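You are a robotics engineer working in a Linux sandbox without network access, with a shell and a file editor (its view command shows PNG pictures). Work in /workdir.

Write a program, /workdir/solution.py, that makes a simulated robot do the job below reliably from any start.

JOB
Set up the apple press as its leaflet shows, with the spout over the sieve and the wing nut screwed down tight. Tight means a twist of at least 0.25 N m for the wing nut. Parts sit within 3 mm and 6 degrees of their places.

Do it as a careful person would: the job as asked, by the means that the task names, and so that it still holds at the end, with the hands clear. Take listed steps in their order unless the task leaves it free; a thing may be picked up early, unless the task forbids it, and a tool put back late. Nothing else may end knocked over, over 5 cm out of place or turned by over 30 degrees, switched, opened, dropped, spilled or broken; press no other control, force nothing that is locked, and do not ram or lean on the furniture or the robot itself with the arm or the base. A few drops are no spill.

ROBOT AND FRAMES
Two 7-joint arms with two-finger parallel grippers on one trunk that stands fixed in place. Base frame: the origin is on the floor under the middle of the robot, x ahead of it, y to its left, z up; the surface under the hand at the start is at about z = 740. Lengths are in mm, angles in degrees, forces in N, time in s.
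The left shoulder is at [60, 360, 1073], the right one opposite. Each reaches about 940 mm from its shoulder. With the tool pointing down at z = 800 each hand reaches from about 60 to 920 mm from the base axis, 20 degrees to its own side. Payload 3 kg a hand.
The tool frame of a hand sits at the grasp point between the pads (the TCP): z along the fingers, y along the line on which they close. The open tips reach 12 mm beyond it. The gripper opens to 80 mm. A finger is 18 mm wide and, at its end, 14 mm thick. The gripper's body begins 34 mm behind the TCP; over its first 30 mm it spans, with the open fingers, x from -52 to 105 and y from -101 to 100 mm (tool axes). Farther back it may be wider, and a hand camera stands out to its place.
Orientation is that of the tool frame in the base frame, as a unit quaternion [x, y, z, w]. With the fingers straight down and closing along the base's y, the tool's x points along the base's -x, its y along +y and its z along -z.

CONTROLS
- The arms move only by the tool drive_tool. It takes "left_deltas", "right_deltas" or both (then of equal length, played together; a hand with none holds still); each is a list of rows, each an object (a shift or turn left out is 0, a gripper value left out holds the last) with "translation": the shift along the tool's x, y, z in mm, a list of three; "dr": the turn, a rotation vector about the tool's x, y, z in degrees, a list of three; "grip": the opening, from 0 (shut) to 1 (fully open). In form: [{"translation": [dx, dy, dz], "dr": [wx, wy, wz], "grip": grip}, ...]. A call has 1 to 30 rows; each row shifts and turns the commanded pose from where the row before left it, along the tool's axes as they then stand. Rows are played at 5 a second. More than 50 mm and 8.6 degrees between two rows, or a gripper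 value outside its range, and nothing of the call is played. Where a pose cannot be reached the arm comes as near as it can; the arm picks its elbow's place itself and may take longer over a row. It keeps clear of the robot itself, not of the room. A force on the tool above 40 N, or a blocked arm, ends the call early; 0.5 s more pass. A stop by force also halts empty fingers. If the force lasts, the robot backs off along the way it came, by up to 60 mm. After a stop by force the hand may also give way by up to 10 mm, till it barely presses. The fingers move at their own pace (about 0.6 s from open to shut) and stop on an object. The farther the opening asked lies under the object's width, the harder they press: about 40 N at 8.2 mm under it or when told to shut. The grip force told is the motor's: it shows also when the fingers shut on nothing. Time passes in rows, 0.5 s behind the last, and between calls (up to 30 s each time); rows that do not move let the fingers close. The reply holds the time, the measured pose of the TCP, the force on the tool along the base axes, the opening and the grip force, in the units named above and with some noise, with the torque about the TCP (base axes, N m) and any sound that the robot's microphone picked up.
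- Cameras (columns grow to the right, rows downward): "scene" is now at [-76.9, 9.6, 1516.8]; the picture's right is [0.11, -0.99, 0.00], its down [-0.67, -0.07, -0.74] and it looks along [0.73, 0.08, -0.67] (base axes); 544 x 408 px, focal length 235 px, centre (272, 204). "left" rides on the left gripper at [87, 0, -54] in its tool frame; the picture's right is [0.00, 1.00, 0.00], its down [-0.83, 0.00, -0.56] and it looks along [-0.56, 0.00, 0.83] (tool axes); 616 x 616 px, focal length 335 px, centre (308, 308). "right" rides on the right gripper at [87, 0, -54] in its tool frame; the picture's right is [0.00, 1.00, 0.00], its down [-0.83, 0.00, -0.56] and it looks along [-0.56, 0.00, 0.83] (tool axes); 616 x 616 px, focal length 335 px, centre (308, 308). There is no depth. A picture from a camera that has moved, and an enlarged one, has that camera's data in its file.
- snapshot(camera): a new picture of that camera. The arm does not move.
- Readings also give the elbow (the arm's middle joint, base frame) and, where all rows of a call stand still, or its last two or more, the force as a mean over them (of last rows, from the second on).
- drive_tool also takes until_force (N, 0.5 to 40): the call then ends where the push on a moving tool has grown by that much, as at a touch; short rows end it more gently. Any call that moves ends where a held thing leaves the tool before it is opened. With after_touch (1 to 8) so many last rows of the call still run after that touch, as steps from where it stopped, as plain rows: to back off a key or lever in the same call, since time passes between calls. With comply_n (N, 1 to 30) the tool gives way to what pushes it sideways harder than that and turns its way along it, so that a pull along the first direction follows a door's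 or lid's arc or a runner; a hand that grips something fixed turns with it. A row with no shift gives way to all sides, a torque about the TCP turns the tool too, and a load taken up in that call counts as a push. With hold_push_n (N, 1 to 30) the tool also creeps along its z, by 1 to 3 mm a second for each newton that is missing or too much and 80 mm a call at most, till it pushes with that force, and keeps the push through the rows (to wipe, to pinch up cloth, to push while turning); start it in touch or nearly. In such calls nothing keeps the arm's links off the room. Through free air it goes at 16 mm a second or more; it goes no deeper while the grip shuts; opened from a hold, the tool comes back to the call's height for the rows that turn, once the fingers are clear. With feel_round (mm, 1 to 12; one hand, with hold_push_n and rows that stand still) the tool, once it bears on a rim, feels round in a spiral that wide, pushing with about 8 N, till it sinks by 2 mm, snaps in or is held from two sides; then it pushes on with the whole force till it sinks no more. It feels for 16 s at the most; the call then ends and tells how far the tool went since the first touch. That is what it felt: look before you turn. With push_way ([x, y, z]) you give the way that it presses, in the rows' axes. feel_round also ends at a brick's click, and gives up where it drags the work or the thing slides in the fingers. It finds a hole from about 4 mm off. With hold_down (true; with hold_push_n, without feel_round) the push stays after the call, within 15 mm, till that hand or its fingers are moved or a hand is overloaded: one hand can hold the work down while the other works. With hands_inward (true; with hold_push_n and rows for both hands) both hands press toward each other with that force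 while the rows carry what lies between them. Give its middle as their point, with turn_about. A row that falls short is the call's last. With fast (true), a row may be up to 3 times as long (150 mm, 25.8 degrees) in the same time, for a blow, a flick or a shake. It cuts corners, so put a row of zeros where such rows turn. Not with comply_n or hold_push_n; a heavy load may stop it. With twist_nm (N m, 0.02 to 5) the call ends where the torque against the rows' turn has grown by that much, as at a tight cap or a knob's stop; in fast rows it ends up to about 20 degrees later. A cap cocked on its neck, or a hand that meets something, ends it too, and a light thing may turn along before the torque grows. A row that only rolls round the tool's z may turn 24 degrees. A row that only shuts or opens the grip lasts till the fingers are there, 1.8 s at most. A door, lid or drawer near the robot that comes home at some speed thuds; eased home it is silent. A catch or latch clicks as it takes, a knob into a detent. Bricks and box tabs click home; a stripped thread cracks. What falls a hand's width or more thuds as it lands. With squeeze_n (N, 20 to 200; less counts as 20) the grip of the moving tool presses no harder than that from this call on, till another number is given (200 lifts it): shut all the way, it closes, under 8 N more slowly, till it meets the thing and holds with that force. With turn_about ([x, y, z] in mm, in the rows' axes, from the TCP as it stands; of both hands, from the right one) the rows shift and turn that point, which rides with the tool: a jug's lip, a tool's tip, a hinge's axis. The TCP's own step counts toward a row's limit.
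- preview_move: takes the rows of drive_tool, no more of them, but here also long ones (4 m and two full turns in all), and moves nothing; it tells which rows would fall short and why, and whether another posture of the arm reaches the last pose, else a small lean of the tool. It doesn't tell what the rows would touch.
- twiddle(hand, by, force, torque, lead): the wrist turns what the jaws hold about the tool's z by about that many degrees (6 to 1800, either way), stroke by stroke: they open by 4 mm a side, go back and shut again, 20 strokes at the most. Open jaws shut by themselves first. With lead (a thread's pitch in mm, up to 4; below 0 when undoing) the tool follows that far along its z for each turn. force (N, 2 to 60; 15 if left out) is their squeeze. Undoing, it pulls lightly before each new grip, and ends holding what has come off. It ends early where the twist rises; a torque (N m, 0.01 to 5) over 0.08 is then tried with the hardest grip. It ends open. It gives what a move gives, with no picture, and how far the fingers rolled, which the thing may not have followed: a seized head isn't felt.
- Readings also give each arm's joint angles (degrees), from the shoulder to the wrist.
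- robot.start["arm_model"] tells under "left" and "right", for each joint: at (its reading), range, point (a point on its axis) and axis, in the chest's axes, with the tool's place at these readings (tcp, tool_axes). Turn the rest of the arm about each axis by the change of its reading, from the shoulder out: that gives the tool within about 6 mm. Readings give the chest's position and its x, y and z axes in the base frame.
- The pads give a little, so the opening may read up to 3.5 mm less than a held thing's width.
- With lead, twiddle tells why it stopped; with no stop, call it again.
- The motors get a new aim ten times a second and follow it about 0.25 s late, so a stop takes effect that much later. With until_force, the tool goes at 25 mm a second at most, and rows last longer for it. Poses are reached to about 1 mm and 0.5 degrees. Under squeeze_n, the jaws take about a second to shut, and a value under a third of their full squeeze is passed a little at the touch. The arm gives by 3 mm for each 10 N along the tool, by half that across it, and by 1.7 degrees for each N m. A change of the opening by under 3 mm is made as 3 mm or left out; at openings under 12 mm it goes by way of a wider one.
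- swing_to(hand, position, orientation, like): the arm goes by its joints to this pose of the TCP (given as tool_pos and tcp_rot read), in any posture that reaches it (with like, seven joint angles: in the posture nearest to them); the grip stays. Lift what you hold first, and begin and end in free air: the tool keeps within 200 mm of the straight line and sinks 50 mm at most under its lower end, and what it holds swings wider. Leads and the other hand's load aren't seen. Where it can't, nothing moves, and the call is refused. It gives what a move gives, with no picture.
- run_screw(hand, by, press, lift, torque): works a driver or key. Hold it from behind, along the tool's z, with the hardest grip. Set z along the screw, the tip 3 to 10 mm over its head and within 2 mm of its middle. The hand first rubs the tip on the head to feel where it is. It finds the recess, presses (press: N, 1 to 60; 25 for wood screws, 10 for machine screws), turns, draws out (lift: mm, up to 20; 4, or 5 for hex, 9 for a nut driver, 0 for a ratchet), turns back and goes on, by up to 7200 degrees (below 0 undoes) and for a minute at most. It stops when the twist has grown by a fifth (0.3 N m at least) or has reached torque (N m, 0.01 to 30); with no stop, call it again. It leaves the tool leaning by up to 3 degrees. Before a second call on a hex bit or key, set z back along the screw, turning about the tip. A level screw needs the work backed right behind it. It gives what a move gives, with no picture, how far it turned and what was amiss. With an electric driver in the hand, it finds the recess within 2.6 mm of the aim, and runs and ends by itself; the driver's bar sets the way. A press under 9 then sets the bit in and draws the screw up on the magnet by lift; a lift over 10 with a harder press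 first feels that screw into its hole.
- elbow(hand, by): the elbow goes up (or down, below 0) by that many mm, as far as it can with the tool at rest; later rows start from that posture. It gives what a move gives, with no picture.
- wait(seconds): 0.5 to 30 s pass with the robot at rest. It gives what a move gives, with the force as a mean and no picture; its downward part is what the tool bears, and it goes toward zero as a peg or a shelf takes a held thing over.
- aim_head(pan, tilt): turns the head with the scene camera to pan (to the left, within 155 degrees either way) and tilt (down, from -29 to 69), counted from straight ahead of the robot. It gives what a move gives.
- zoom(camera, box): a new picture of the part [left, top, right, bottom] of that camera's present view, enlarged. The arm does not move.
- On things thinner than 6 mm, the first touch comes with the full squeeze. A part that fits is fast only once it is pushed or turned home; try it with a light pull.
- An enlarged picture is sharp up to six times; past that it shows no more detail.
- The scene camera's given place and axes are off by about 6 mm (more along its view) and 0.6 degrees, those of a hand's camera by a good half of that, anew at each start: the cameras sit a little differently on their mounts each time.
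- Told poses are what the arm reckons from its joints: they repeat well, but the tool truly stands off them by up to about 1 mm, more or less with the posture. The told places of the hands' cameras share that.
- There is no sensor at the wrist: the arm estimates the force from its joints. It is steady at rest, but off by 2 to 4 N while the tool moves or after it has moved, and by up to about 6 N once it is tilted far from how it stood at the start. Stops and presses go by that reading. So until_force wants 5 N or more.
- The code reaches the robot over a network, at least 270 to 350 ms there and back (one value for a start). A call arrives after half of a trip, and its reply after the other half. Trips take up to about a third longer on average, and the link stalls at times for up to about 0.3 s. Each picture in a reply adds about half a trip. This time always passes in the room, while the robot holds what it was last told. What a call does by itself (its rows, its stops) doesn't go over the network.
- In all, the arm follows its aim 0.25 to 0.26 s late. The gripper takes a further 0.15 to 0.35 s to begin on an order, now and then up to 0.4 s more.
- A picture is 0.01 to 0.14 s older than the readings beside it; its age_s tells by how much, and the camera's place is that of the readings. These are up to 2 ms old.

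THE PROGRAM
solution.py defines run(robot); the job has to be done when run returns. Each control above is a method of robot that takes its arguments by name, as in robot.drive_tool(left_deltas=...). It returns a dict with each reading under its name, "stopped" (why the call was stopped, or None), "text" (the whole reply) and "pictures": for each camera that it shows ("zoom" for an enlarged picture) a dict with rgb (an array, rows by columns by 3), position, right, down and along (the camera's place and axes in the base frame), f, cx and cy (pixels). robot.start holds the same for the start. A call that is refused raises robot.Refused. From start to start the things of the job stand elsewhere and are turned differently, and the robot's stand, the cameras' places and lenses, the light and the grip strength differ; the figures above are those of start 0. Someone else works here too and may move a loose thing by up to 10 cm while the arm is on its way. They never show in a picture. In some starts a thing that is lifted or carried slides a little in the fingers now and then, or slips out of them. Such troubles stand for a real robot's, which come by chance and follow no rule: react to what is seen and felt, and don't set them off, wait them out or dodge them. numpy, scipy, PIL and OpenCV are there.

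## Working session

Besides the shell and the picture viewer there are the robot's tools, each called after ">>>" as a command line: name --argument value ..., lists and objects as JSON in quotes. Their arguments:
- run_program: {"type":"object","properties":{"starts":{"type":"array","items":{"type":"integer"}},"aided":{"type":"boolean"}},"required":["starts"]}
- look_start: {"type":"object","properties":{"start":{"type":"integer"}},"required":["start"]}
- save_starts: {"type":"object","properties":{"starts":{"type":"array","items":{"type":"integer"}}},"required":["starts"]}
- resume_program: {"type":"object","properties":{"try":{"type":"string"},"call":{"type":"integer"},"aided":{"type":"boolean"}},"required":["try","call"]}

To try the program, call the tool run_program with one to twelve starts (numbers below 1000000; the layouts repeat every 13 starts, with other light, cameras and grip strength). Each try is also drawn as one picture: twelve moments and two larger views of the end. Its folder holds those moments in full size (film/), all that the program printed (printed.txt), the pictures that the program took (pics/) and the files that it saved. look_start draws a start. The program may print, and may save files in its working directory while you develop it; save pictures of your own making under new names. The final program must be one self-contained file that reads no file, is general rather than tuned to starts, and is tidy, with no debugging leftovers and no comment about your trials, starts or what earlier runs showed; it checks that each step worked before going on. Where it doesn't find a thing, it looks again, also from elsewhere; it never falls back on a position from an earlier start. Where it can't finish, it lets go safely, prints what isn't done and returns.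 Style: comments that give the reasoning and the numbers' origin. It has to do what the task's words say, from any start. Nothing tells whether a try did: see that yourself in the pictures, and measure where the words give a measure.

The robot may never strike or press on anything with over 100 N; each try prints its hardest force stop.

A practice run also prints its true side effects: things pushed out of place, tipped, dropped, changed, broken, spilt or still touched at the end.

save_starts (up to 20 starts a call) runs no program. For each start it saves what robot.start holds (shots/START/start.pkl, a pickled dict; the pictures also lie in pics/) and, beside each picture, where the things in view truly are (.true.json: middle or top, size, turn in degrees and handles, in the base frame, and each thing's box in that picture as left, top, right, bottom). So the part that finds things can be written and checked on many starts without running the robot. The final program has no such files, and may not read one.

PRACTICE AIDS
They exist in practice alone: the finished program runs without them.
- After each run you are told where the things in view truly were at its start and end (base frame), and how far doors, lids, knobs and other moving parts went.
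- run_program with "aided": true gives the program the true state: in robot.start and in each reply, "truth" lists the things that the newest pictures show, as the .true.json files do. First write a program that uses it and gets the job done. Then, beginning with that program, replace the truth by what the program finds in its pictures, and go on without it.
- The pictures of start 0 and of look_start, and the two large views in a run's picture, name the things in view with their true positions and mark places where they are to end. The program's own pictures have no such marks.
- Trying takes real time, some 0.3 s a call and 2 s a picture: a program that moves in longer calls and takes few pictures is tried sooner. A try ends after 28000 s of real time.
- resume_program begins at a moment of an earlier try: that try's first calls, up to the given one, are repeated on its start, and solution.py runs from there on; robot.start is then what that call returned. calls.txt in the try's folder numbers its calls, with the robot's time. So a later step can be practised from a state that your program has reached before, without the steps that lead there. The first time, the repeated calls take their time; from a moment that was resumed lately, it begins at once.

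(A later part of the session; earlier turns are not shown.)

View /workdir/runs/021_start1/film.png

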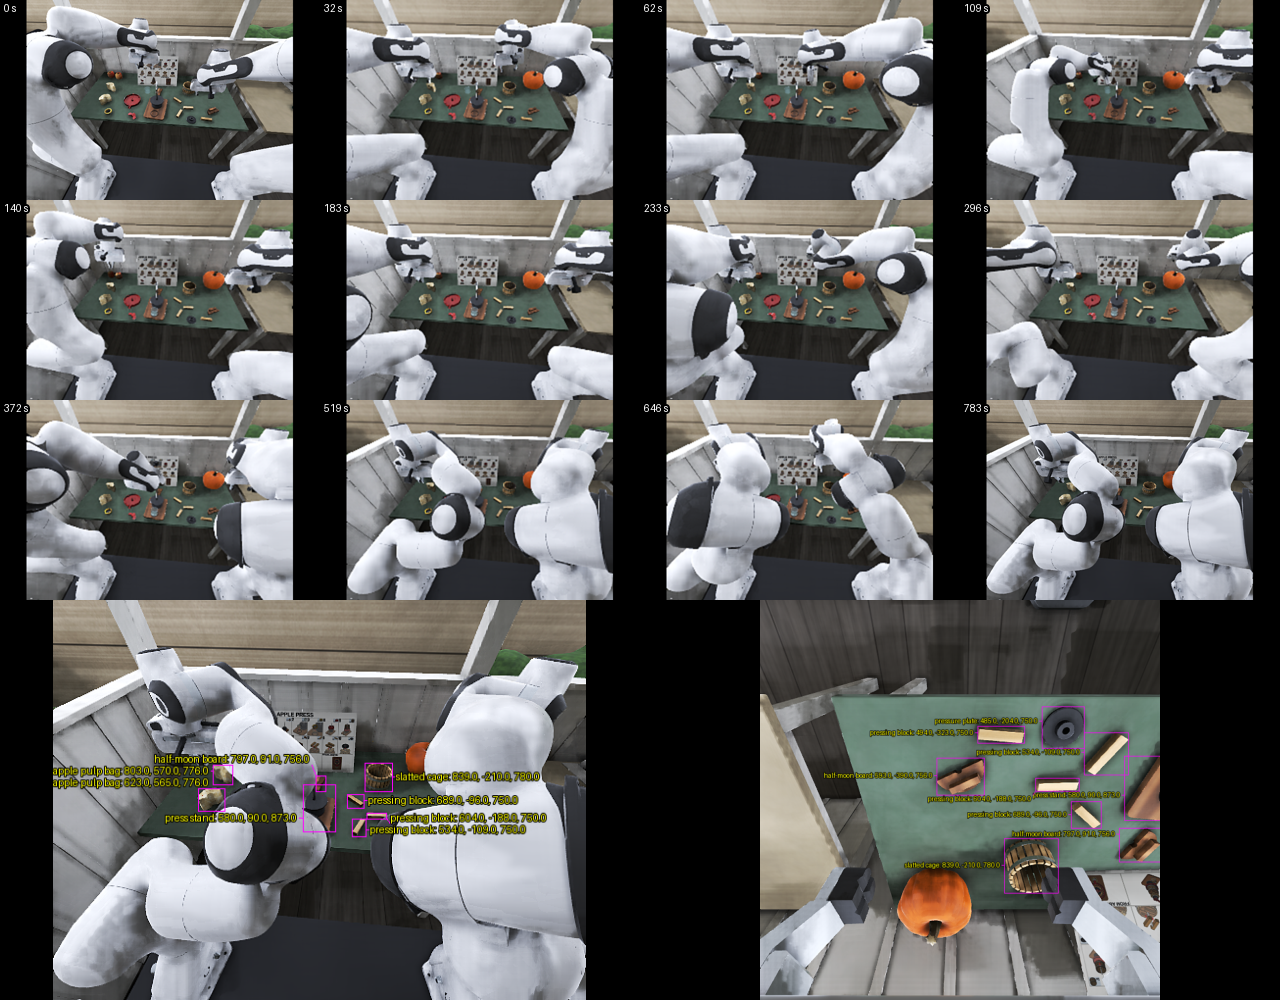

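```bash
cd /workdir; ls; ls dev runs | head -80; wc -l src/*; cat src/a_geom.py src/b_shapes.py src/c_kinds.py
```

```text
dev
pics
runs
shots
solution.py
src
start0
dev:
build.py
common.py
crop.py
dims_fing.py
dims_parts.py
dims_stand.py
dims_stand2.py
fit0.py
lg.py
lib0.py
mk.sh
mont.py
off.py
t.py
t_det.py
t_plan.py
x_log.py
x_nut.py
x_run.py
x_survey.py

runs:
002_start0
003_start3
004_start0
005_start0
006_start0
007_start0
009_start0
009_start1
009_start2
009_start3
010_start0
011_start0
011_start1
011_start3
012_start10
012_start12
012_start15
012_start20
012_start22
012_start24
012_start31
012_start4
012_start6
012_start8
013_start2
014_start2
015_start2
016_start2
017_start2
018_start2
019_start2
020_start2
021_start0
021_start1
021_start3
021_start5
  208 src/a_geom.py
  102 src/b_shapes.py
   21 src/c_kinds.py
  316 src/d_vision.py
  168 src/e_arm.py
  185 src/f_plan.py
  469 src/g_job.py
 1469 total
import itertools
from collections import Counter, namedtuple

import cv2
import numpy as np
from scipy import ndimage
from scipy.spatial import cKDTree
from scipy.spatial.transform import Rotation

# ======================================================================================
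# Geometry.  Lengths in mm, angles in degrees, poses as 4 x 4 matrices.
# ======================================================================================
EX, EY, EZ = np.eye(3)
SAME = np.eye(4)


def norm(v):
    return np.linalg.norm(v, axis=-1)


def unit(v):
    return v / np.maximum(norm(v), 1e-9)[..., None]


def wrap(angle, period=360.0):
    return (angle + period / 2) % period - period / 2


def pose_of(axes, position=(0.0, 0.0, 0.0)):
    """The pose with these x, y and z axes, which need not be quite square."""
    T = np.eye(4)
    T[:3, :3] = Rotation.from_matrix(np.array(axes, float).T).as_matrix()
    T[:3, 3] = position
    return T


def shift(x=0.0, y=0.0, z=0.0):
    T = np.eye(4)
    T[:3, 3] = x, y, z
    return T


def turn(rotvec):
    T = np.eye(4)
    T[:3, :3] = cv2.Rodrigues(np.radians(rotvec).astype(float))[0]
    return T


def inv(T):
    return np.linalg.inv(T)


def apply(T, points):
    return np.asarray(points, float) @ T[:3, :3].T + T[:3, 3]


def rotvec_of(T):
    return Rotation.from_matrix(T[..., :3, :3]).as_rotvec(degrees=True)


def heading(v):
    return float(np.degrees(np.arctan2(v[1], v[0])))


def yaw_of(T):
    return heading(T[:3, 0])


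def tilt_of(T):
    return float(np.degrees(np.arccos(np.clip(T[2, 2], -1, 1))))


def flat_pose(x, y, z, yaw):
    return shift(x, y, z) @ turn(yaw * EZ)


def raised(T, by):
    return shift(z=by) @ T


def nudged(T, step):
    """T shifted by step[:3] and turned by step[3:] about its own origin, along the outer axes."""
    out = turn(step[3:]) @ T
    out[:3, 3] = T[:3, 3] + step[:3]
    return out


def difference(A, B):
    """The step that nudges B onto A."""
    return np.r_[A[:3, 3] - B[:3, 3], rotvec_of(A @ inv(B))]


def arc(radius, start=0.0, end=360.0, count=24):
    a = np.radians(np.linspace(start, end, count, endpoint=end - start < 360))
    return np.c_[np.cos(a), np.sin(a)] * radius


def rectangle(x0, x1, y0, y1):
    return np.array([[x0, y0], [x1, y0], [x1, y1], [x0, y1]], float)


def span(half, step):
    """Values from -half to half, with 0 among them."""
    return np.arange(-(half // step), half // step + 1) * step


def grid(*axes):
    return np.stack(np.meshgrid(*axes, indexing="ij"), -1).reshape(-1, len(axes)).astype(float)


class Shape:
    """A rigid thing: convex solids (what hides), points on them (what is in the way), edges (what is seen).

    An edge sample is a point, the edge's direction, the normals of the two faces that meet there, the
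    radius by which the edge is rounded, and a flag for a drawn line.  A rod's outline has no faces: both
    normals are zero, and its direction tells on which side of the axis it lies.
    """

    def __init__(self):
        self.solids = []
        self.skin = np.zeros((0, 3))
        self.edges = np.zeros((0, 14))

    @property
    def middle(self):
        return (self.skin.min(0) + self.skin.max(0)) / 2

    def solid(self, outline, z0, z1, T=SAME):
        """A prism over a convex, anticlockwise outline."""
        side = np.roll(outline, -1, 0) - outline
        normals = np.vstack([unit(np.c_[side[:, 1], -side[:, 0], np.zeros(len(side))]), -EZ, EZ])
        offsets = np.r_[(normals[:-2, :2] * outline).sum(1), -z0, z1]
        rim = np.vstack([np.linspace(p, p + s, int(norm(s) / 5) + 1, endpoint=False) for p, s in zip(outline, side)])
        inner = grid(*[np.arange(low + 4, high - 2, 8) for low, high in zip(outline.min(0), outline.max(0))])
        inner = inner[(inner @ normals[:-2, :2].T < offsets[:-2]).all(1)]
        layers = [(rim, z) for z in np.linspace(z0, z1, int((z1 - z0) / 12) + 2)] + [(inner, z0), (inner, z1)]
        self.skin = np.vstack([self.skin] + [apply(T, np.c_[flat, np.full(len(flat), z)]) for flat, z in layers])
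        normals = normals @ T[:3, :3].T
        self.solids.append((normals, offsets + normals @ T[:3, 3]))
        return self

    def tube(self, inner, outer, z0, z1, start=0.0, end=360.0, count=16, T=SAME):
        """A round wall as a ring of convex pieces."""
        angles = np.linspace(start, end, count + 1)
        for a, b in zip(angles, angles[1:]):
            self.solid(np.vstack([arc(outer, a, b, 3), arc(inner, a, b, 2)[::-1]]), z0, z1, T)
        return self

    def edge(self, points, along, face_a, face_b, rounding=0.0, T=SAME, drawn=False):
        vectors = [np.broadcast_to(v, points.shape) @ T[:3, :3].T for v in (along, face_a, face_b)]
        rows = np.hstack([apply(T, points), *vectors, np.tile([rounding, drawn], (len(points), 1))])
        self.edges = np.vstack([self.edges, rows])
        return self

    def line(self, p, q, face_a, face_b, rounding=0.0, T=SAME, step=3.0, drawn=False):
        p, q = np.array(p, float), np.array(q, float)
        count = max(2, int(norm(q - p) / step))
        points = p + np.outer((np.arange(count) + 1) / (count + 1), q - p)
        return self.edge(points, unit(q - p), face_a, face_b, rounding, T, drawn)

    def circle(self, radius, z, up=1, out=1, start=0.0, end=360.0, T=SAME, step=3.0):
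        """The rim between a level face (facing up or down) and a round wall (facing out or in)."""
        count = max(8, int(np.radians(end - start) * radius / step))
        radial = np.c_[arc(1.0, start, end, count), np.zeros(count)]
        return self.edge(radial * radius + z * EZ, np.cross(EZ, radial), up * EZ, out * radial, 0.0, T)

    def rod(self, radius, z0, z1, step=3.0):
        for ends in ((z0, z1), (z1, z0)):
            self.line(ends[0] * EZ, ends[1] * EZ, np.zeros(3), np.zeros(3), radius, step=step)
        return self

    def slab(self, outline, z0, z1, rounding=0.0, T=SAME, bottom=True, step=3.0):
        """A convex prism with all its edges."""
        self.solid(outline, z0, z1, T)
        side = np.roll(outline, -1, 0) - outline
        normals = unit(np.c_[side[:, 1], -side[:, 0], np.zeros(len(side))])
        before = np.roll(normals, 1, 0)
        inward = (normals + before) / (1 + (normals * before).sum(1, keepdims=True))
        core = np.c_[outline, np.zeros(len(outline))] - rounding * inward
        low, high = (z0 + rounding) * EZ, (z1 - rounding) * EZ
        for p, q, normal, last in zip(core, np.roll(core, -1, 0), normals, before):
            self.line(p + high, q + high, EZ, normal, rounding, T, step)
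            self.line(p + low, p + high, last, normal, rounding, T, step)
            if bottom:
                self.line(p + low, q + low, -EZ, normal, rounding, T, step)
        return self

    def hides(self, T, points, eye, slack=0.4):
        """Which of the points are hidden from the eye by this shape, standing at T and shrunk by slack."""
        back = inv(T)
        local, eye = apply(back, points), apply(back, eye)
        # The ray starts 2 mm off the point, so that an edge is not hidden by its own faces.
        local = local + 2.0 * unit(eye - local)
        hidden = np.zeros(len(points), bool)
        for normals, offsets in self.solids:
            rate = (eye - local) @ normals.T
            at = (offsets - slack - local @ normals.T) / np.where(np.abs(rate) < 1e-9, 1e-9, rate)
            enter = np.where(rate < 0, at, 0.0).max(1)
            leave = np.where(rate >= 0, at, 1.0).min(1)
            hidden |= np.maximum(enter, 0.0) < np.minimum(leave, 1.0)
        return hidden

    def distance(self, T, points):
        """A lower bound of each point's distance from this shape standing at T; below 0 inside it."""
        local = apply(inv(T), points)
        return np.min([(local @ normals.T - offsets).max(1) for normals, offsets in self.solids], axis=0)


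# ======================================================================================
# The things.  All sizes were measured in enlarged pictures of the hand cameras.
# Each part's origin is on its bottom, on the line where the spindle will be.
# ======================================================================================
TABLE_Z = 740.0
TIP_Z = 266.0  # the spindle's tip above the table
RING_X = -102.8  # the beaker's ring; the stand's x axis runs from it to the spindle


def stand_shape():
    s = Shape().solid(rectangle(-150, 90, -85, 85), 0, 18).solid(arc(45), 18, 73).solid(arc(57.75), 73.2, 80)
    s.solid(arc(6, count=8), 80, TIP_Z).rod(6, 100, 190, step=5)
    for p, q, normal in (((-134, -83), (74, -83), -EY), ((-134, 83), (74, 83), EY),
                         ((-148, -69), (-148, 69), -EX), ((88, -69), (88, 69), EX)):
        s.line((*p, 16), (*q, 16), EZ, normal, 2, step=6).line((*p, 5.6), (*q, 5.6), -EZ, normal, 2, step=9)
    s.circle(57.75, 80, step=4).circle(57.75, 73.2, up=-1, step=6)
    ring = dict(T=shift(RING_X), step=5)
    s.circle(28.75, 23.2, out=-1, **ring).circle(32, 23.2, **ring)
    return s.circle(32, 18, up=-1, **ring).circle(28.75, 18, up=-1, out=-1, **ring)


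def beaker_shape():
    s = Shape().tube(25.7, 28, 0, 50).solid(arc(26), 0, 3.5).circle(28, 50).circle(25.7, 50, out=-1).circle(28, 3.5, step=5)
    s.solids = []  # glass hides nothing
    return s


def sieve_shape():
    s = Shape().tube(21, 29, 17.5, 27).solid(arc(23.5), 0, 17.5).rod(23.5, 2, 12)
    return s.circle(29, 25.8).circle(29, 17.5, up=-1).circle(21, 24.7, out=-1).circle(23.5, 0, up=-1, step=5)


def pan_shape():
    """The spout points along x."""
    s = Shape().tube(73.7, 77, 0, 22, 9, 351, 20).solid(arc(74), 0, 3.7).solid(arc(9, count=12), 0, 22.5)
    wall = dict(start=15, end=345, step=5)
    s.circle(77, 21.5, **wall).circle(73.7, 22, out=-1, **wall).circle(77, 2, up=-1, **wall)
    s.circle(9, 22.5, step=2).circle(6.4, 22.5, out=-1, step=2)
    for y in (-10.5, 10.5):
        s.slab(rectangle(75, 98.5, y - 1.5, y + 1.5), 0, 22, bottom=False, step=1.5)
    for angle in (45, 135, 225, 315):  # the lugs that centre the cage
        s.solid(rectangle(64, 74, -4, 4), 3, 16, turn(angle * EZ))
    return s


def cage_shape():
    s = Shape()
    for angle in range(0, 360, 18):
        s.slab(rectangle(55, 62, -7.7, 7.7), 0, 80, 1.0, turn(angle * EZ), bottom=False, step=4)
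    # The slats' upright edges lie too close together to tell apart; their tops and the hoops remain.
    s.edges = s.edges[np.abs(s.edges[:, 5]) < 0.5]
    for z in (8.5, 19, 60.5, 72):
        radial = np.c_[arc(1.0, count=50), np.zeros(50)]
        s.edge(63.4 * radial + z * EZ, np.cross(EZ, radial), radial, radial)
    return s


def bag_shape():
    """Half a round, bulging along y.  The cloth is lumpy and lies about 1.5 mm inside the size that the
    fingers meet, so the exact place comes from the red zigzag seam on top."""
    s = Shape().tube(13, 52.5, 0, 72, 2, 178, 8)
    s.solids = Shape().tube(15, 49.5, 3, 68, 6, 174, 6).solids
    for z, up in ((69, 1), (2, -1)):
        s.circle(50.5, z, up=up, start=8, end=172, step=4)
        for sign in (1, -1):
            s.line((sign * 14, 3, z), (sign * 47, 3, z), up * EZ, -EY, step=4)
    seam = np.c_[arc(1.0, 22.5, 157.5, 24) * np.tile([[34], [30]], (12, 1)), np.full(24, 72)]
    for p, q in zip(seam, seam[1:]):
        s.line(p, q, EZ, EZ, step=1.5, drawn=True)
    return s


def board_shape():
    """Half a round, bulging along y, with a batten on top."""
    s = Shape().tube(7.5, 53.8, 0, 14, 1, 179, 8).slab(rectangle(-34, 34, 22, 37.5), 10, 32, 1.8, bottom=False)
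    s.circle(53.8, 14, start=5, end=175).circle(53.8, 0, up=-1, start=5, end=175, step=5)
    s.circle(7.1, 14, out=-1, start=20, end=160, step=2)
    for sign in (1, -1):
        s.line((sign * 9, 0.8, 14), (sign * 53, 0.8, 14), EZ, -EY).line((sign * 9, 0.8, 0), (sign * 53, 0.8, 0), -EZ, -EY)
    return s


def block_shape():
    return Shape().slab(rectangle(-42, 42, -10, 10), 0, 20, 1.35, step=2.5)


def plate_shape():
    s = Shape().solid(arc(38), 0, 5).solid(arc(15, count=16), 0, 18.5).solid(arc(13.5, count=16), 0, 20)
    s.circle(38, 5).circle(36, 7, step=6).circle(38, 0, up=-1).circle(15, 18.5, step=2)
    return s.circle(6.6, 20, out=-1, step=1.5)


def nut_shape():
    """The wings spread along x."""
    s = Shape().solid(arc(15, count=16), 0, 30).circle(15, 0, up=-1, step=2).circle(14.5, 29.5, step=2).rod(15, 0, 7)
    wing = np.array([(14, 6.9), (40, 16), (40, 40), (26.2, 40), (14, 29.1)])
    for angle in (0, 180):
        s.slab(wing, -3.6, 3.6, 1.0, turn(angle * EZ) @ turn(90 * EX), step=2.5)
    s.edges = s.edges[(norm(s.edges[:, :2]) > 16.5) | (s.edges[:, 12] != 1.0)]  # the wings' roots are in the hub
    return s


# A kind of thing.  `rest` is its pose when it lies on the table, `period` the turn after which it looks the
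# same (0: round).  `colour` bounds its redness, blueness and lightness (logarithms, against the table's green);
# that colour is looked for in the level cut at the height `cut`.
Kind = namedtuple("Kind", "name count shape rest period colour cut")
BROWN = ((0.33, -0.32, -0.7), (0.62, 0.0, 0.6))
RED = ((0.58, -0.02, -0.8), (1.5, 0.3, 0.6))
STAND = Kind("stand", 1, stand_shape(), SAME, 360, BROWN, 15)
PAN = Kind("drip pan", 1, pan_shape(), SAME, 360, RED, 12)
CAGE = Kind("cage", 1, cage_shape(), SAME, 18, ((0.17, -0.35, -0.8), (0.46, 0.0, 0.8)), 45)
BAG = Kind("pulp bag", 2, bag_shape(), SAME, 360, ((0.09, -0.18, 0.1), (0.29, 0.2, 1.2)), 45)
BOARD = Kind("half-moon board", 2, board_shape(), SAME, 360, BROWN, 10)
BLOCK = Kind("block", 4, block_shape(), SAME, 180, ((0.17, -0.3, -0.1), (0.39, 0.04, 0.9)), 12)
PLATE = Kind("pressure plate", 1, plate_shape(), SAME, 0, ((0.08, 0.1, -1.2), (0.22, 0.27, -0.05)), 5)
NUT = Kind("wing nut", 1, nut_shape(), shift(z=15) @ turn(-90 * EX) @ shift(z=-20), 360, RED, 15)
SIEVE = Kind("sieve", 1, sieve_shape(), SAME, 0, ((0.08, -1.2, -0.3), (0.4, -0.2, 0.9)), 23)
BEAKER = Kind("beaker", 1, beaker_shape(), SAME, 0, ((-0.06, 0.035, 0.08), (0.14, 0.2, 0.8)), 4)
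# Large things come first, so that a piece of one isn't taken for a small thing of the same colour.
PARTS = (PAN, CAGE, BAG, BOARD, BLOCK, PLATE, NUT, SIEVE, BEAKER)
TABLE_COLOUR = ((-0.08, -0.05, -0.9), (0.085, 0.075, 0.4))
```

```bash
cd /workdir; cat src/d_vision.py
```

```text
# ======================================================================================
# Vision: colours tell where to look, and a thing's edges, fitted to the picture, tell its pose.
# ======================================================================================
class View:
    """A picture, the camera's pose, and which pixels the camera's own hand leaves free."""

    def __init__(self, picture, pose, hand=()):
        self.pose, self.f = pose, picture["f"]
        self.centre = np.array([picture["cx"], picture["cy"]]) - 0.5  # pixel middles lie at half numbers
        # In logarithms, a contrast doesn't depend on the light; the 25 keeps the grain of dark places down.
        self.rgb = cv2.GaussianBlur(np.asarray(picture["rgb"], np.float32) + 25, (0, 0), 0.8)
        self.tone = np.log(self.rgb)
        self.free = np.zeros(self.tone.shape[:2], np.uint8)
        self.free[4:-4, 4:-4] = 1
        for corners in hand:
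            cv2.fillConvexPoly(self.free, cv2.convexHull(self.project(corners).round().astype(np.int32)), 0)
        green = self.tone[..., 1] - self.tone[..., [0, 2]].mean(2) > 0.05
        green &= self.tone[..., 1] - self.tone[..., 0] > 0.05
        relative = self.tone - np.median(self.tone[green] if green.any() else self.tone[0], axis=0)
        self.colours = np.dstack([relative[..., [0, 2]] - relative[..., [1]], relative.mean(2)])

    @property
    def eye(self):
        return self.pose[:3, 3]

    def project(self, points, pose=None):
        local = apply(inv(self.pose if pose is None else pose), points)
        return local[..., :2] / np.maximum(local[..., 2:], 1.0) * self.f + self.centre

    def pixel_size(self, point):
        return max(apply(inv(self.pose), point)[2], 20.0) / self.f

    def sample(self, image, pixels):
        u, v = np.moveaxis(np.rint(pixels).astype(int), -1, 0)
        return image[np.clip(v, 0, image.shape[0] - 1), np.clip(u, 0, image.shape[1] - 1)]

    def sees(self, points):
        return self.sample(self.free, self.project(points)) > 0

    def shows(self, colour, points):
        values = self.sample(self.colours, self.project(points))
        return ((values > colour[0]) & (values < colour[1])).all(-1)


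def outline(shape, T, view, others=()):
    """The edges of a shape at T that show in the view, with the things `others` in the way: their points,
    their normals in the picture, how plainly each shows, and which are drawn lines."""
    E = shape.edges
    points = apply(T, E[:, :3])
    along, face_a, face_b = (E[:, k:k + 3] @ T[:3, :3].T for k in (3, 6, 9))
    sight = unit(view.eye - points)
    front_a, front_b, rod = (face_a * sight).sum(1) > 0, (face_b * sight).sum(1) > 0, ~face_a.any(1)
    # A rounded edge shows where the line of sight grazes it, or, between two visible faces, at its middle.
    grazed = (front_a ^ front_b) | rod
    outward = unit(np.cross(along, sight))
    outward *= np.where((outward * (face_a + face_b)).sum(1) < 0, -1, 1)[:, None]
    points = points + E[:, 12:13] * np.where(grazed[:, None], outward, unit(face_a + face_b))
    shown = (front_a | front_b | rod) & view.sees(points)
    for thing, pose in ((shape, T), *others):
        shown[shown] = ~thing.hides(pose, points[shown], view.eye)
    points, drawn = points[shown], E[shown, 13] > 0
    tangent = view.project(points + along[shown] * 0.1) - view.project(points)
    return points, unit(tangent[:, ::-1] * (1, -1)), np.where(grazed[shown] | drawn, 1.0, 0.4), drawn


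def nearest_edges(view, pixels, normals, drawn, reach):
    """Searches along each normal, reach pixels each way, for a step of colour (or a red line): its offset and strength."""
    offsets = span(reach.max() + 3, 0.5)
    profile = 0
    for aside in (-1.5, 0, 1.5):
        at = pixels + aside * normals[:, ::-1] * (1, -1) * ~drawn[:, None]
        at = (at[:, None] + normals[:, None] * offsets[:, None]).astype(np.float32)
        profile = profile + cv2.remap(view.rgb, at[..., 0], at[..., 1], cv2.INTER_LINEAR,
                                      borderMode=cv2.BORDER_REPLICATE) / 3
    profile = profile / profile.mean(1, keepdims=True)  # not logarithms: they would shift a blurred edge
    change = profile[:, 6:-4] - profile[:, 4:-6]
    grey = change.mean(2, keepdims=True)
    step = np.sqrt(grey[..., 0] ** 2 + 4 * ((change - grey) ** 2).sum(2))  # hue counts double: shadows have little
    red = profile[..., 0] - profile[..., 1]
    strength = np.where(drawn[:, None], np.maximum(2 * red[:, 5:-5] - red[:, :-10] - red[:, 10:], 0), step)
    offsets, middle = offsets[6:-6], strength[:, 1:-1]
    near = np.abs(offsets) / reach[:, None]
    peaks = (middle >= strength[:, 2:]) & (middle > strength[:, :-2]) & (near <= 1)
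    merit = peaks * np.sqrt(middle) * np.exp(-1.4 * near ** 2)
    best = merit.argmax(1)
    a, b, c = (strength[np.arange(len(best)), best + k] for k in range(3))
    return offsets[best] + 0.25 * (a - c) / np.minimum(a - 2 * b + c, -1e-6), b * (merit.max(1) > 0)


def adjust(scene, spread, windows):
    """Robust least squares on edges.  scene(x) lists (shape, pose, view, camera pose, things in the way); x starts
    at 0 and is expected within spread; windows are the shrinking distances (mm) within which edges are looked for.
    Returns x and the share of the edges in view that were found where the fit has them."""
    spread = np.array(spread, float)
    x, share = np.zeros(len(spread)), 0.0
    for window in windows:
        found, expected = {}, 0.0
        for k, (shape, T, view, camera, others) in enumerate(scene(x)):
            view.pose = camera
            points, normals, weights, drawn = outline(shape, T, view, others)
            if len(points) < 8:
                continue
            size, pixels = view.pixel_size(points.mean(0)), view.project(points)
            # Where a thing has drawn lines, its other edges are lumpy cloth: four times less exact.
            loose = np.where(drawn | ~shape.edges[:, 13].any(), 1.0, 4.0)
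            reach = np.maximum(2, np.maximum(window, 0.6 * loose) / size)
            offsets, strength = nearest_edges(view, pixels, normals, drawn, reach)
            real = strength > 0.03  # the grain stays under this
            found[k] = [v[real] for v in (apply(inv(T), points), pixels + normals * offsets[:, None],
                                          normals * (size / loose[:, None]), weights,
                                          np.full(len(points), max(0.5, 0.6 * size)))]
            expected += weights.sum()
        if not found:
            return x, 0.0

        def misfit(x):
            return np.concatenate([((view.project(apply(T, found[k][0]), camera) - found[k][1]) * found[k][2]).sum(1)
                                   for k, (_, T, view, camera, _) in enumerate(scene(x)) if k in found])

        weights, allowed = (np.concatenate([entry[k] for entry in found.values()]) for k in (3, 4))
        errors = misfit(x)
        J = np.stack([(misfit(x + step) - errors) / 0.01 for step in 0.01 * np.eye(len(x))], 1)
        for _ in range(3):
            w = weights / 0.3 ** 2 / (1 + (errors / (0.25 * window)) ** 2)  # an edge is good to 0.3 mm
            step = np.linalg.solve(J.T @ (J * w[:, None]) + np.diag(spread ** -2), J.T @ (errors * w) + x / spread ** 2)
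            x, errors = x - step, errors - J @ step
        share = weights[np.abs(errors) < allowed].sum() / expected
    return x, share


def fit(shape, T, views, spread, others=(), frame=None, windows=(2.5, 1.5, 1.0, 0.7)):
    """Refines a pose.  spread: how far it may be off, along and about the axes of `frame` (level, if left out)."""
    frame = shift(*T[:3, 3]) if frame is None else frame
    local = inv(frame) @ T

    def scene(x):
        return [(shape, frame @ nudged(SAME, x) @ local, view, view.pose, others) for view in views]

    x, share = adjust(scene, spread, windows)
    return scene(x)[0][1], share


def scan(shape, poses, shifts, view, cell, others=()):
    """Tries each of the poses with each of the shifts, on the picture scaled to cell mm a pixel.
    Returns the pose whose edges meet the most contrast."""
    ends = view.project(apply(poses[0], shape.skin[::7])[:, None] + shifts[[0, -1]])
    size = view.pixel_size(poses[0][:3, 3])
    margin = (norm(shifts).max() + 25) / size
    limit = view.tone.shape[1::-1]
    low, high = (np.clip(v, 0, limit).astype(int) for v in (ends.min((0, 1)) - margin, ends.max((0, 1)) + margin))
    if (high - low).min() < 16:
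        return poses[0]
    scale = min(1.0, size / cell)
    small = cv2.resize(view.tone[low[1]:high[1], low[0]:high[0]], None, fx=scale, fy=scale, interpolation=cv2.INTER_AREA)
    small = cv2.GaussianBlur(small, (0, 0), 0.6)
    down, right = np.gradient(small + (small - small.mean(2, keepdims=True)), axis=(0, 1))
    # Eight maps of the contrast across each direction, less that along it, and a ninth of red lines.
    maps = [norm(right * c + down * s) for c, s in arc(1.0, count=16)[:8].astype(np.float32)]
    maps = [np.maximum(maps[k] - maps[k - 4], 0) for k in range(8)]
    red = small[..., 0] - small[..., 1]
    maps.append(3 * np.maximum(red - cv2.GaussianBlur(red, (0, 0), 3), 0))
    maps = np.stack([cv2.GaussianBlur(m / (m + 0.08), (0, 0), 0.8) for m in maps])
    maps[:, [0, -1]] = maps[:, :, [0, -1]] = 0
    best, best_score = poses[0], 0.0
    for T in poses:
        points, normals, weights, drawn = (v[::1 + len(v) // 200] for v in outline(shape, T, view, others))
        layer = np.where(drawn, 8, np.rint(np.arctan2(normals[:, 1], normals[:, 0]) * 8 / np.pi).astype(int) % 8)
        pixels = (view.project(points + shifts[:, None]) - low + 0.5) * scale
        u, v = np.moveaxis(np.clip(pixels, 0, np.array(maps.shape[:0:-1]) - 1).astype(int), -1, 0)
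        scores = maps[layer, v, u] @ np.sqrt(weights) / (np.sqrt(weights).sum() + 10)
        if scores.max() > best_score:
            best, best_score = shift(*shifts[scores.argmax()]) @ T, scores.max()
    return best


def locate(kind, T, views, within, turned, others=(), rise=0.05):
    """The pose of a thing that rests within so many mm and degrees of T, and the share of its edges found."""
    stages = [(max(1.0, within / 10), within, turned)]
    if stages[0][0] > 1.0 or kind is BAG:
        stages.append((0.5, 3.0, 7.0) if kind is BAG else (1.0, 4.0, 9.0))  # the seam's zigzag is fine
    for cell, within, turned in stages:
        angles = span(min(turned, kind.period / 2), 3.0 * cell)
        # The pan turns about its hub: its rim then scores the same at every angle, and the spout decides.
        about = shift(*apply(T, np.zeros(3) if kind is PAN else kind.shape.middle))
        poses = [about @ turn(angle * EZ) @ inv(about) @ T for angle in angles]
        steps = span(within, 1.5 * cell)
        T = scan(kind.shape, poses, grid(steps, steps, [0]), views[0], cell, others)
    return fit(kind.shape, T, views, (3, 3, rise, 0.01, 0.01, 5 if kind.period else 0.01), others)


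CELL = 4.0  # mm, of the maps of the table
AREA = np.arange(360, 1120, CELL), np.arange(-800, 800, CELL)  # what the two hands can reach of it, and a margin


def colour_map(colour, height, views):
    """For each cell of the level cut at this height: the share of the views in which it has that colour."""
    cells = grid(*AREA, [TABLE_Z + height])
    seen = np.array([view.sees(cells) for view in views])
    share = (np.array([view.shows(colour, cells) for view in views]) & seen).sum(0) / np.maximum(seen.sum(0), 1)
    return share.reshape(len(AREA[0]), -1).astype(np.float32)


def table_map(views):
    """The cells of the table top: the convex hull of its large green patches."""
    green = ndimage.binary_opening(colour_map(TABLE_COLOUR, 0, views) > 0.6, np.ones((7, 7)))
    top = np.zeros(green.shape, np.uint8)
    if green.any():
        cv2.fillConvexPoly(top, cv2.convexHull(np.argwhere(green)[:, ::-1].astype(np.int32)), 1)
    return top > 0


def likely_places(kind, views, where, number):
    """Poses on the cells `where` at which the kind's footprint fits a patch of its colour, the best first."""
    patch = colour_map(kind.colour, kind.cut, views)
    rest = shift(*-apply(kind.rest, kind.shape.middle)[:2]) @ kind.rest
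    skin = apply(rest, kind.shape.skin)
    half = int(norm(skin[:, :2]).max() / CELL) + 4
    angles = np.arange(0, kind.period, 15) if kind.period > 90 else [0]
    scores = []
    for angle in angles:
        inside, hull = np.zeros((2, 2 * half + 1, 2 * half + 1), np.uint8)
        at = np.rint(apply(turn(angle * EZ), skin)[:, 1::-1] / CELL + half).astype(np.int32)
        inside[at[:, 1], at[:, 0]] = 1
        inside = cv2.morphologyEx(inside, cv2.MORPH_CLOSE, np.ones((3, 3), np.uint8))
        cv2.fillConvexPoly(hull, cv2.convexHull(at), 1)
        around = cv2.dilate(hull, np.ones((7, 7), np.uint8)) - hull
        scores.append(cv2.filter2D(patch, -1, (inside / inside.sum() - around / around.sum()).astype(np.float32)))
    best = np.max(scores, 0) * where
    peaks = np.argwhere((best == ndimage.maximum_filter(best, 9)) & (best > 0.1))
    peaks = sorted(peaks, key=lambda at: -best[tuple(at)])[:number]
    return [flat_pose(AREA[0][i], AREA[1][j], TABLE_Z, angles[np.argmax([s[i, j] for s in scores])]) @ rest
            for i, j in peaks]


def best_views(kind, T, views, others):
    """The views that show much of a thing at T from near by, the best first."""
    def merit(view):
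        return len(outline(kind.shape, T, view, others)[0]) / norm(view.eye - T[:3, 3]) ** 0.5

    merits = [merit(view) for view in views]
    return [views[k] for k in np.argsort(merits)[::-1] if merits[k] > 0.5 * max(merits)]


def colour_share(kind, T, views):
    """How much of a thing at T has its kind's colour."""
    points = apply(T, kind.shape.skin[::5] * 0.95 + kind.shape.middle * 0.05)
    return np.mean([view.shows(kind.colour, points)[view.sees(points)].mean() for view in views])


def detect(kind, views, where, known, number, together=3, rise=0.05):
    """Up to `number` poses of things of this kind that aren't among the known (shape, pose)."""
    found = []
    for T in likely_places(kind, views, where, number + len(known) // 4 + 3):
        others = [(shape, pose) for shape, pose in known if norm(pose[:3, 3] - T[:3, 3]) < 300]
        good = best_views(kind, T, views, others)[:together]
        if not good or overlaps(kind, T, others, 0.3):
            continue
        T, share = locate(kind, T, good, 18, 180, others, rise)
        found.append((share * min(1.0, 2 * colour_share(kind, T, good)), T))
    poses = []
    for share, T in sorted(found, key=lambda entry: -entry[0]):
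        if share > 0.42 and not overlaps(kind, T, known + [(kind.shape, pose) for pose in poses], 0.05):
            poses.append(T)
    return poses[:number]


def overlaps(kind, T, things, share):
    points = apply(T, kind.shape.skin[::3])
    return any((shape.distance(pose, points) < 2).mean() > share for shape, pose in things if shape.solids)


def calibrate(shots, stand):
    """Where a hand camera truly sits, from its shots (view, tool pose) of the stand, which is roughly at `stand`.
    Returns the camera's pose in the tool's frame, the stand's pose and the share of edges found."""
    def solution(x):
        return CAMERA @ nudged(SAME, x[:6]), nudged(stand, np.r_[x[6:9], 0, 0, x[9]])

    def scene(x):
        mount, T = solution(x)
        return [(STAND.shape, T, view, shift(*wobble) @ tool @ mount, ())
                for (view, tool), wobble in zip(shots, x[10:].reshape(-1, 3))]

    # The task's figures: the mount is off by some 4 mm and 0.4 degrees, and the arm errs a little in each posture.
    spread = [4, 4, 4, 0.5, 0.5, 0.5, 8, 8, 0.3, 2] + [0.3] * 3 * len(shots)
    x, share = adjust(scene, spread, (12, 9, 7, 5, 4, 3, 2, 1.5, 1, 0.7))
    return *solution(x), share


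def clutter(views, top, known):
    """Points on whatever else stands on the table (the leaflet, fruit), and a fence along its far edges.

    A spot in the air is free if any view shows the green table behind it; it is taken if a view shows
    something there that is neither the table nor a known thing, and it stands on other such spots."""
    xs, ys, zs = AREA[0][::3], AREA[1][::3], TABLE_Z + np.arange(36, 320, 12)
    spots = grid(xs, ys, zs)
    free, strange = np.zeros((2, len(spots)), bool)
    for view in views:
        unknown = view.free.copy()
        for shape, pose in known:
            pixels = view.project(apply(pose, shape.skin))
            if np.abs(pixels).max() < 3000:  # not behind the camera
                cv2.fillConvexPoly(unknown, cv2.convexHull(pixels.astype(np.int32)), 0)
        free |= view.shows(TABLE_COLOUR, spots) & view.sees(spots)
        strange |= view.sample(cv2.erode(unknown, np.ones((9, 9), np.uint8)), view.project(spots)) > 0
    free, strange = (v.reshape(len(xs), len(ys), -1) for v in (free, strange))
    top = top[::3, ::3]
    base = ndimage.binary_opening(strange[..., 0] & ~free[..., 0] & ndimage.binary_erosion(top, iterations=3))
    taken = np.logical_and.accumulate(~free, axis=2) & base[..., None]
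    taken &= ~ndimage.binary_erosion(taken)
    # Beyond the table there may be walls, except toward the robot.
    fence = ndimage.binary_dilation(top, iterations=3) & ~ndimage.binary_dilation(top, iterations=2)
    fence &= np.arange(len(xs))[:, None] > np.argwhere(top)[:, 0].min() + 8
    taken[..., ::2] |= fence[..., None]
    return spots[taken.ravel()]
```

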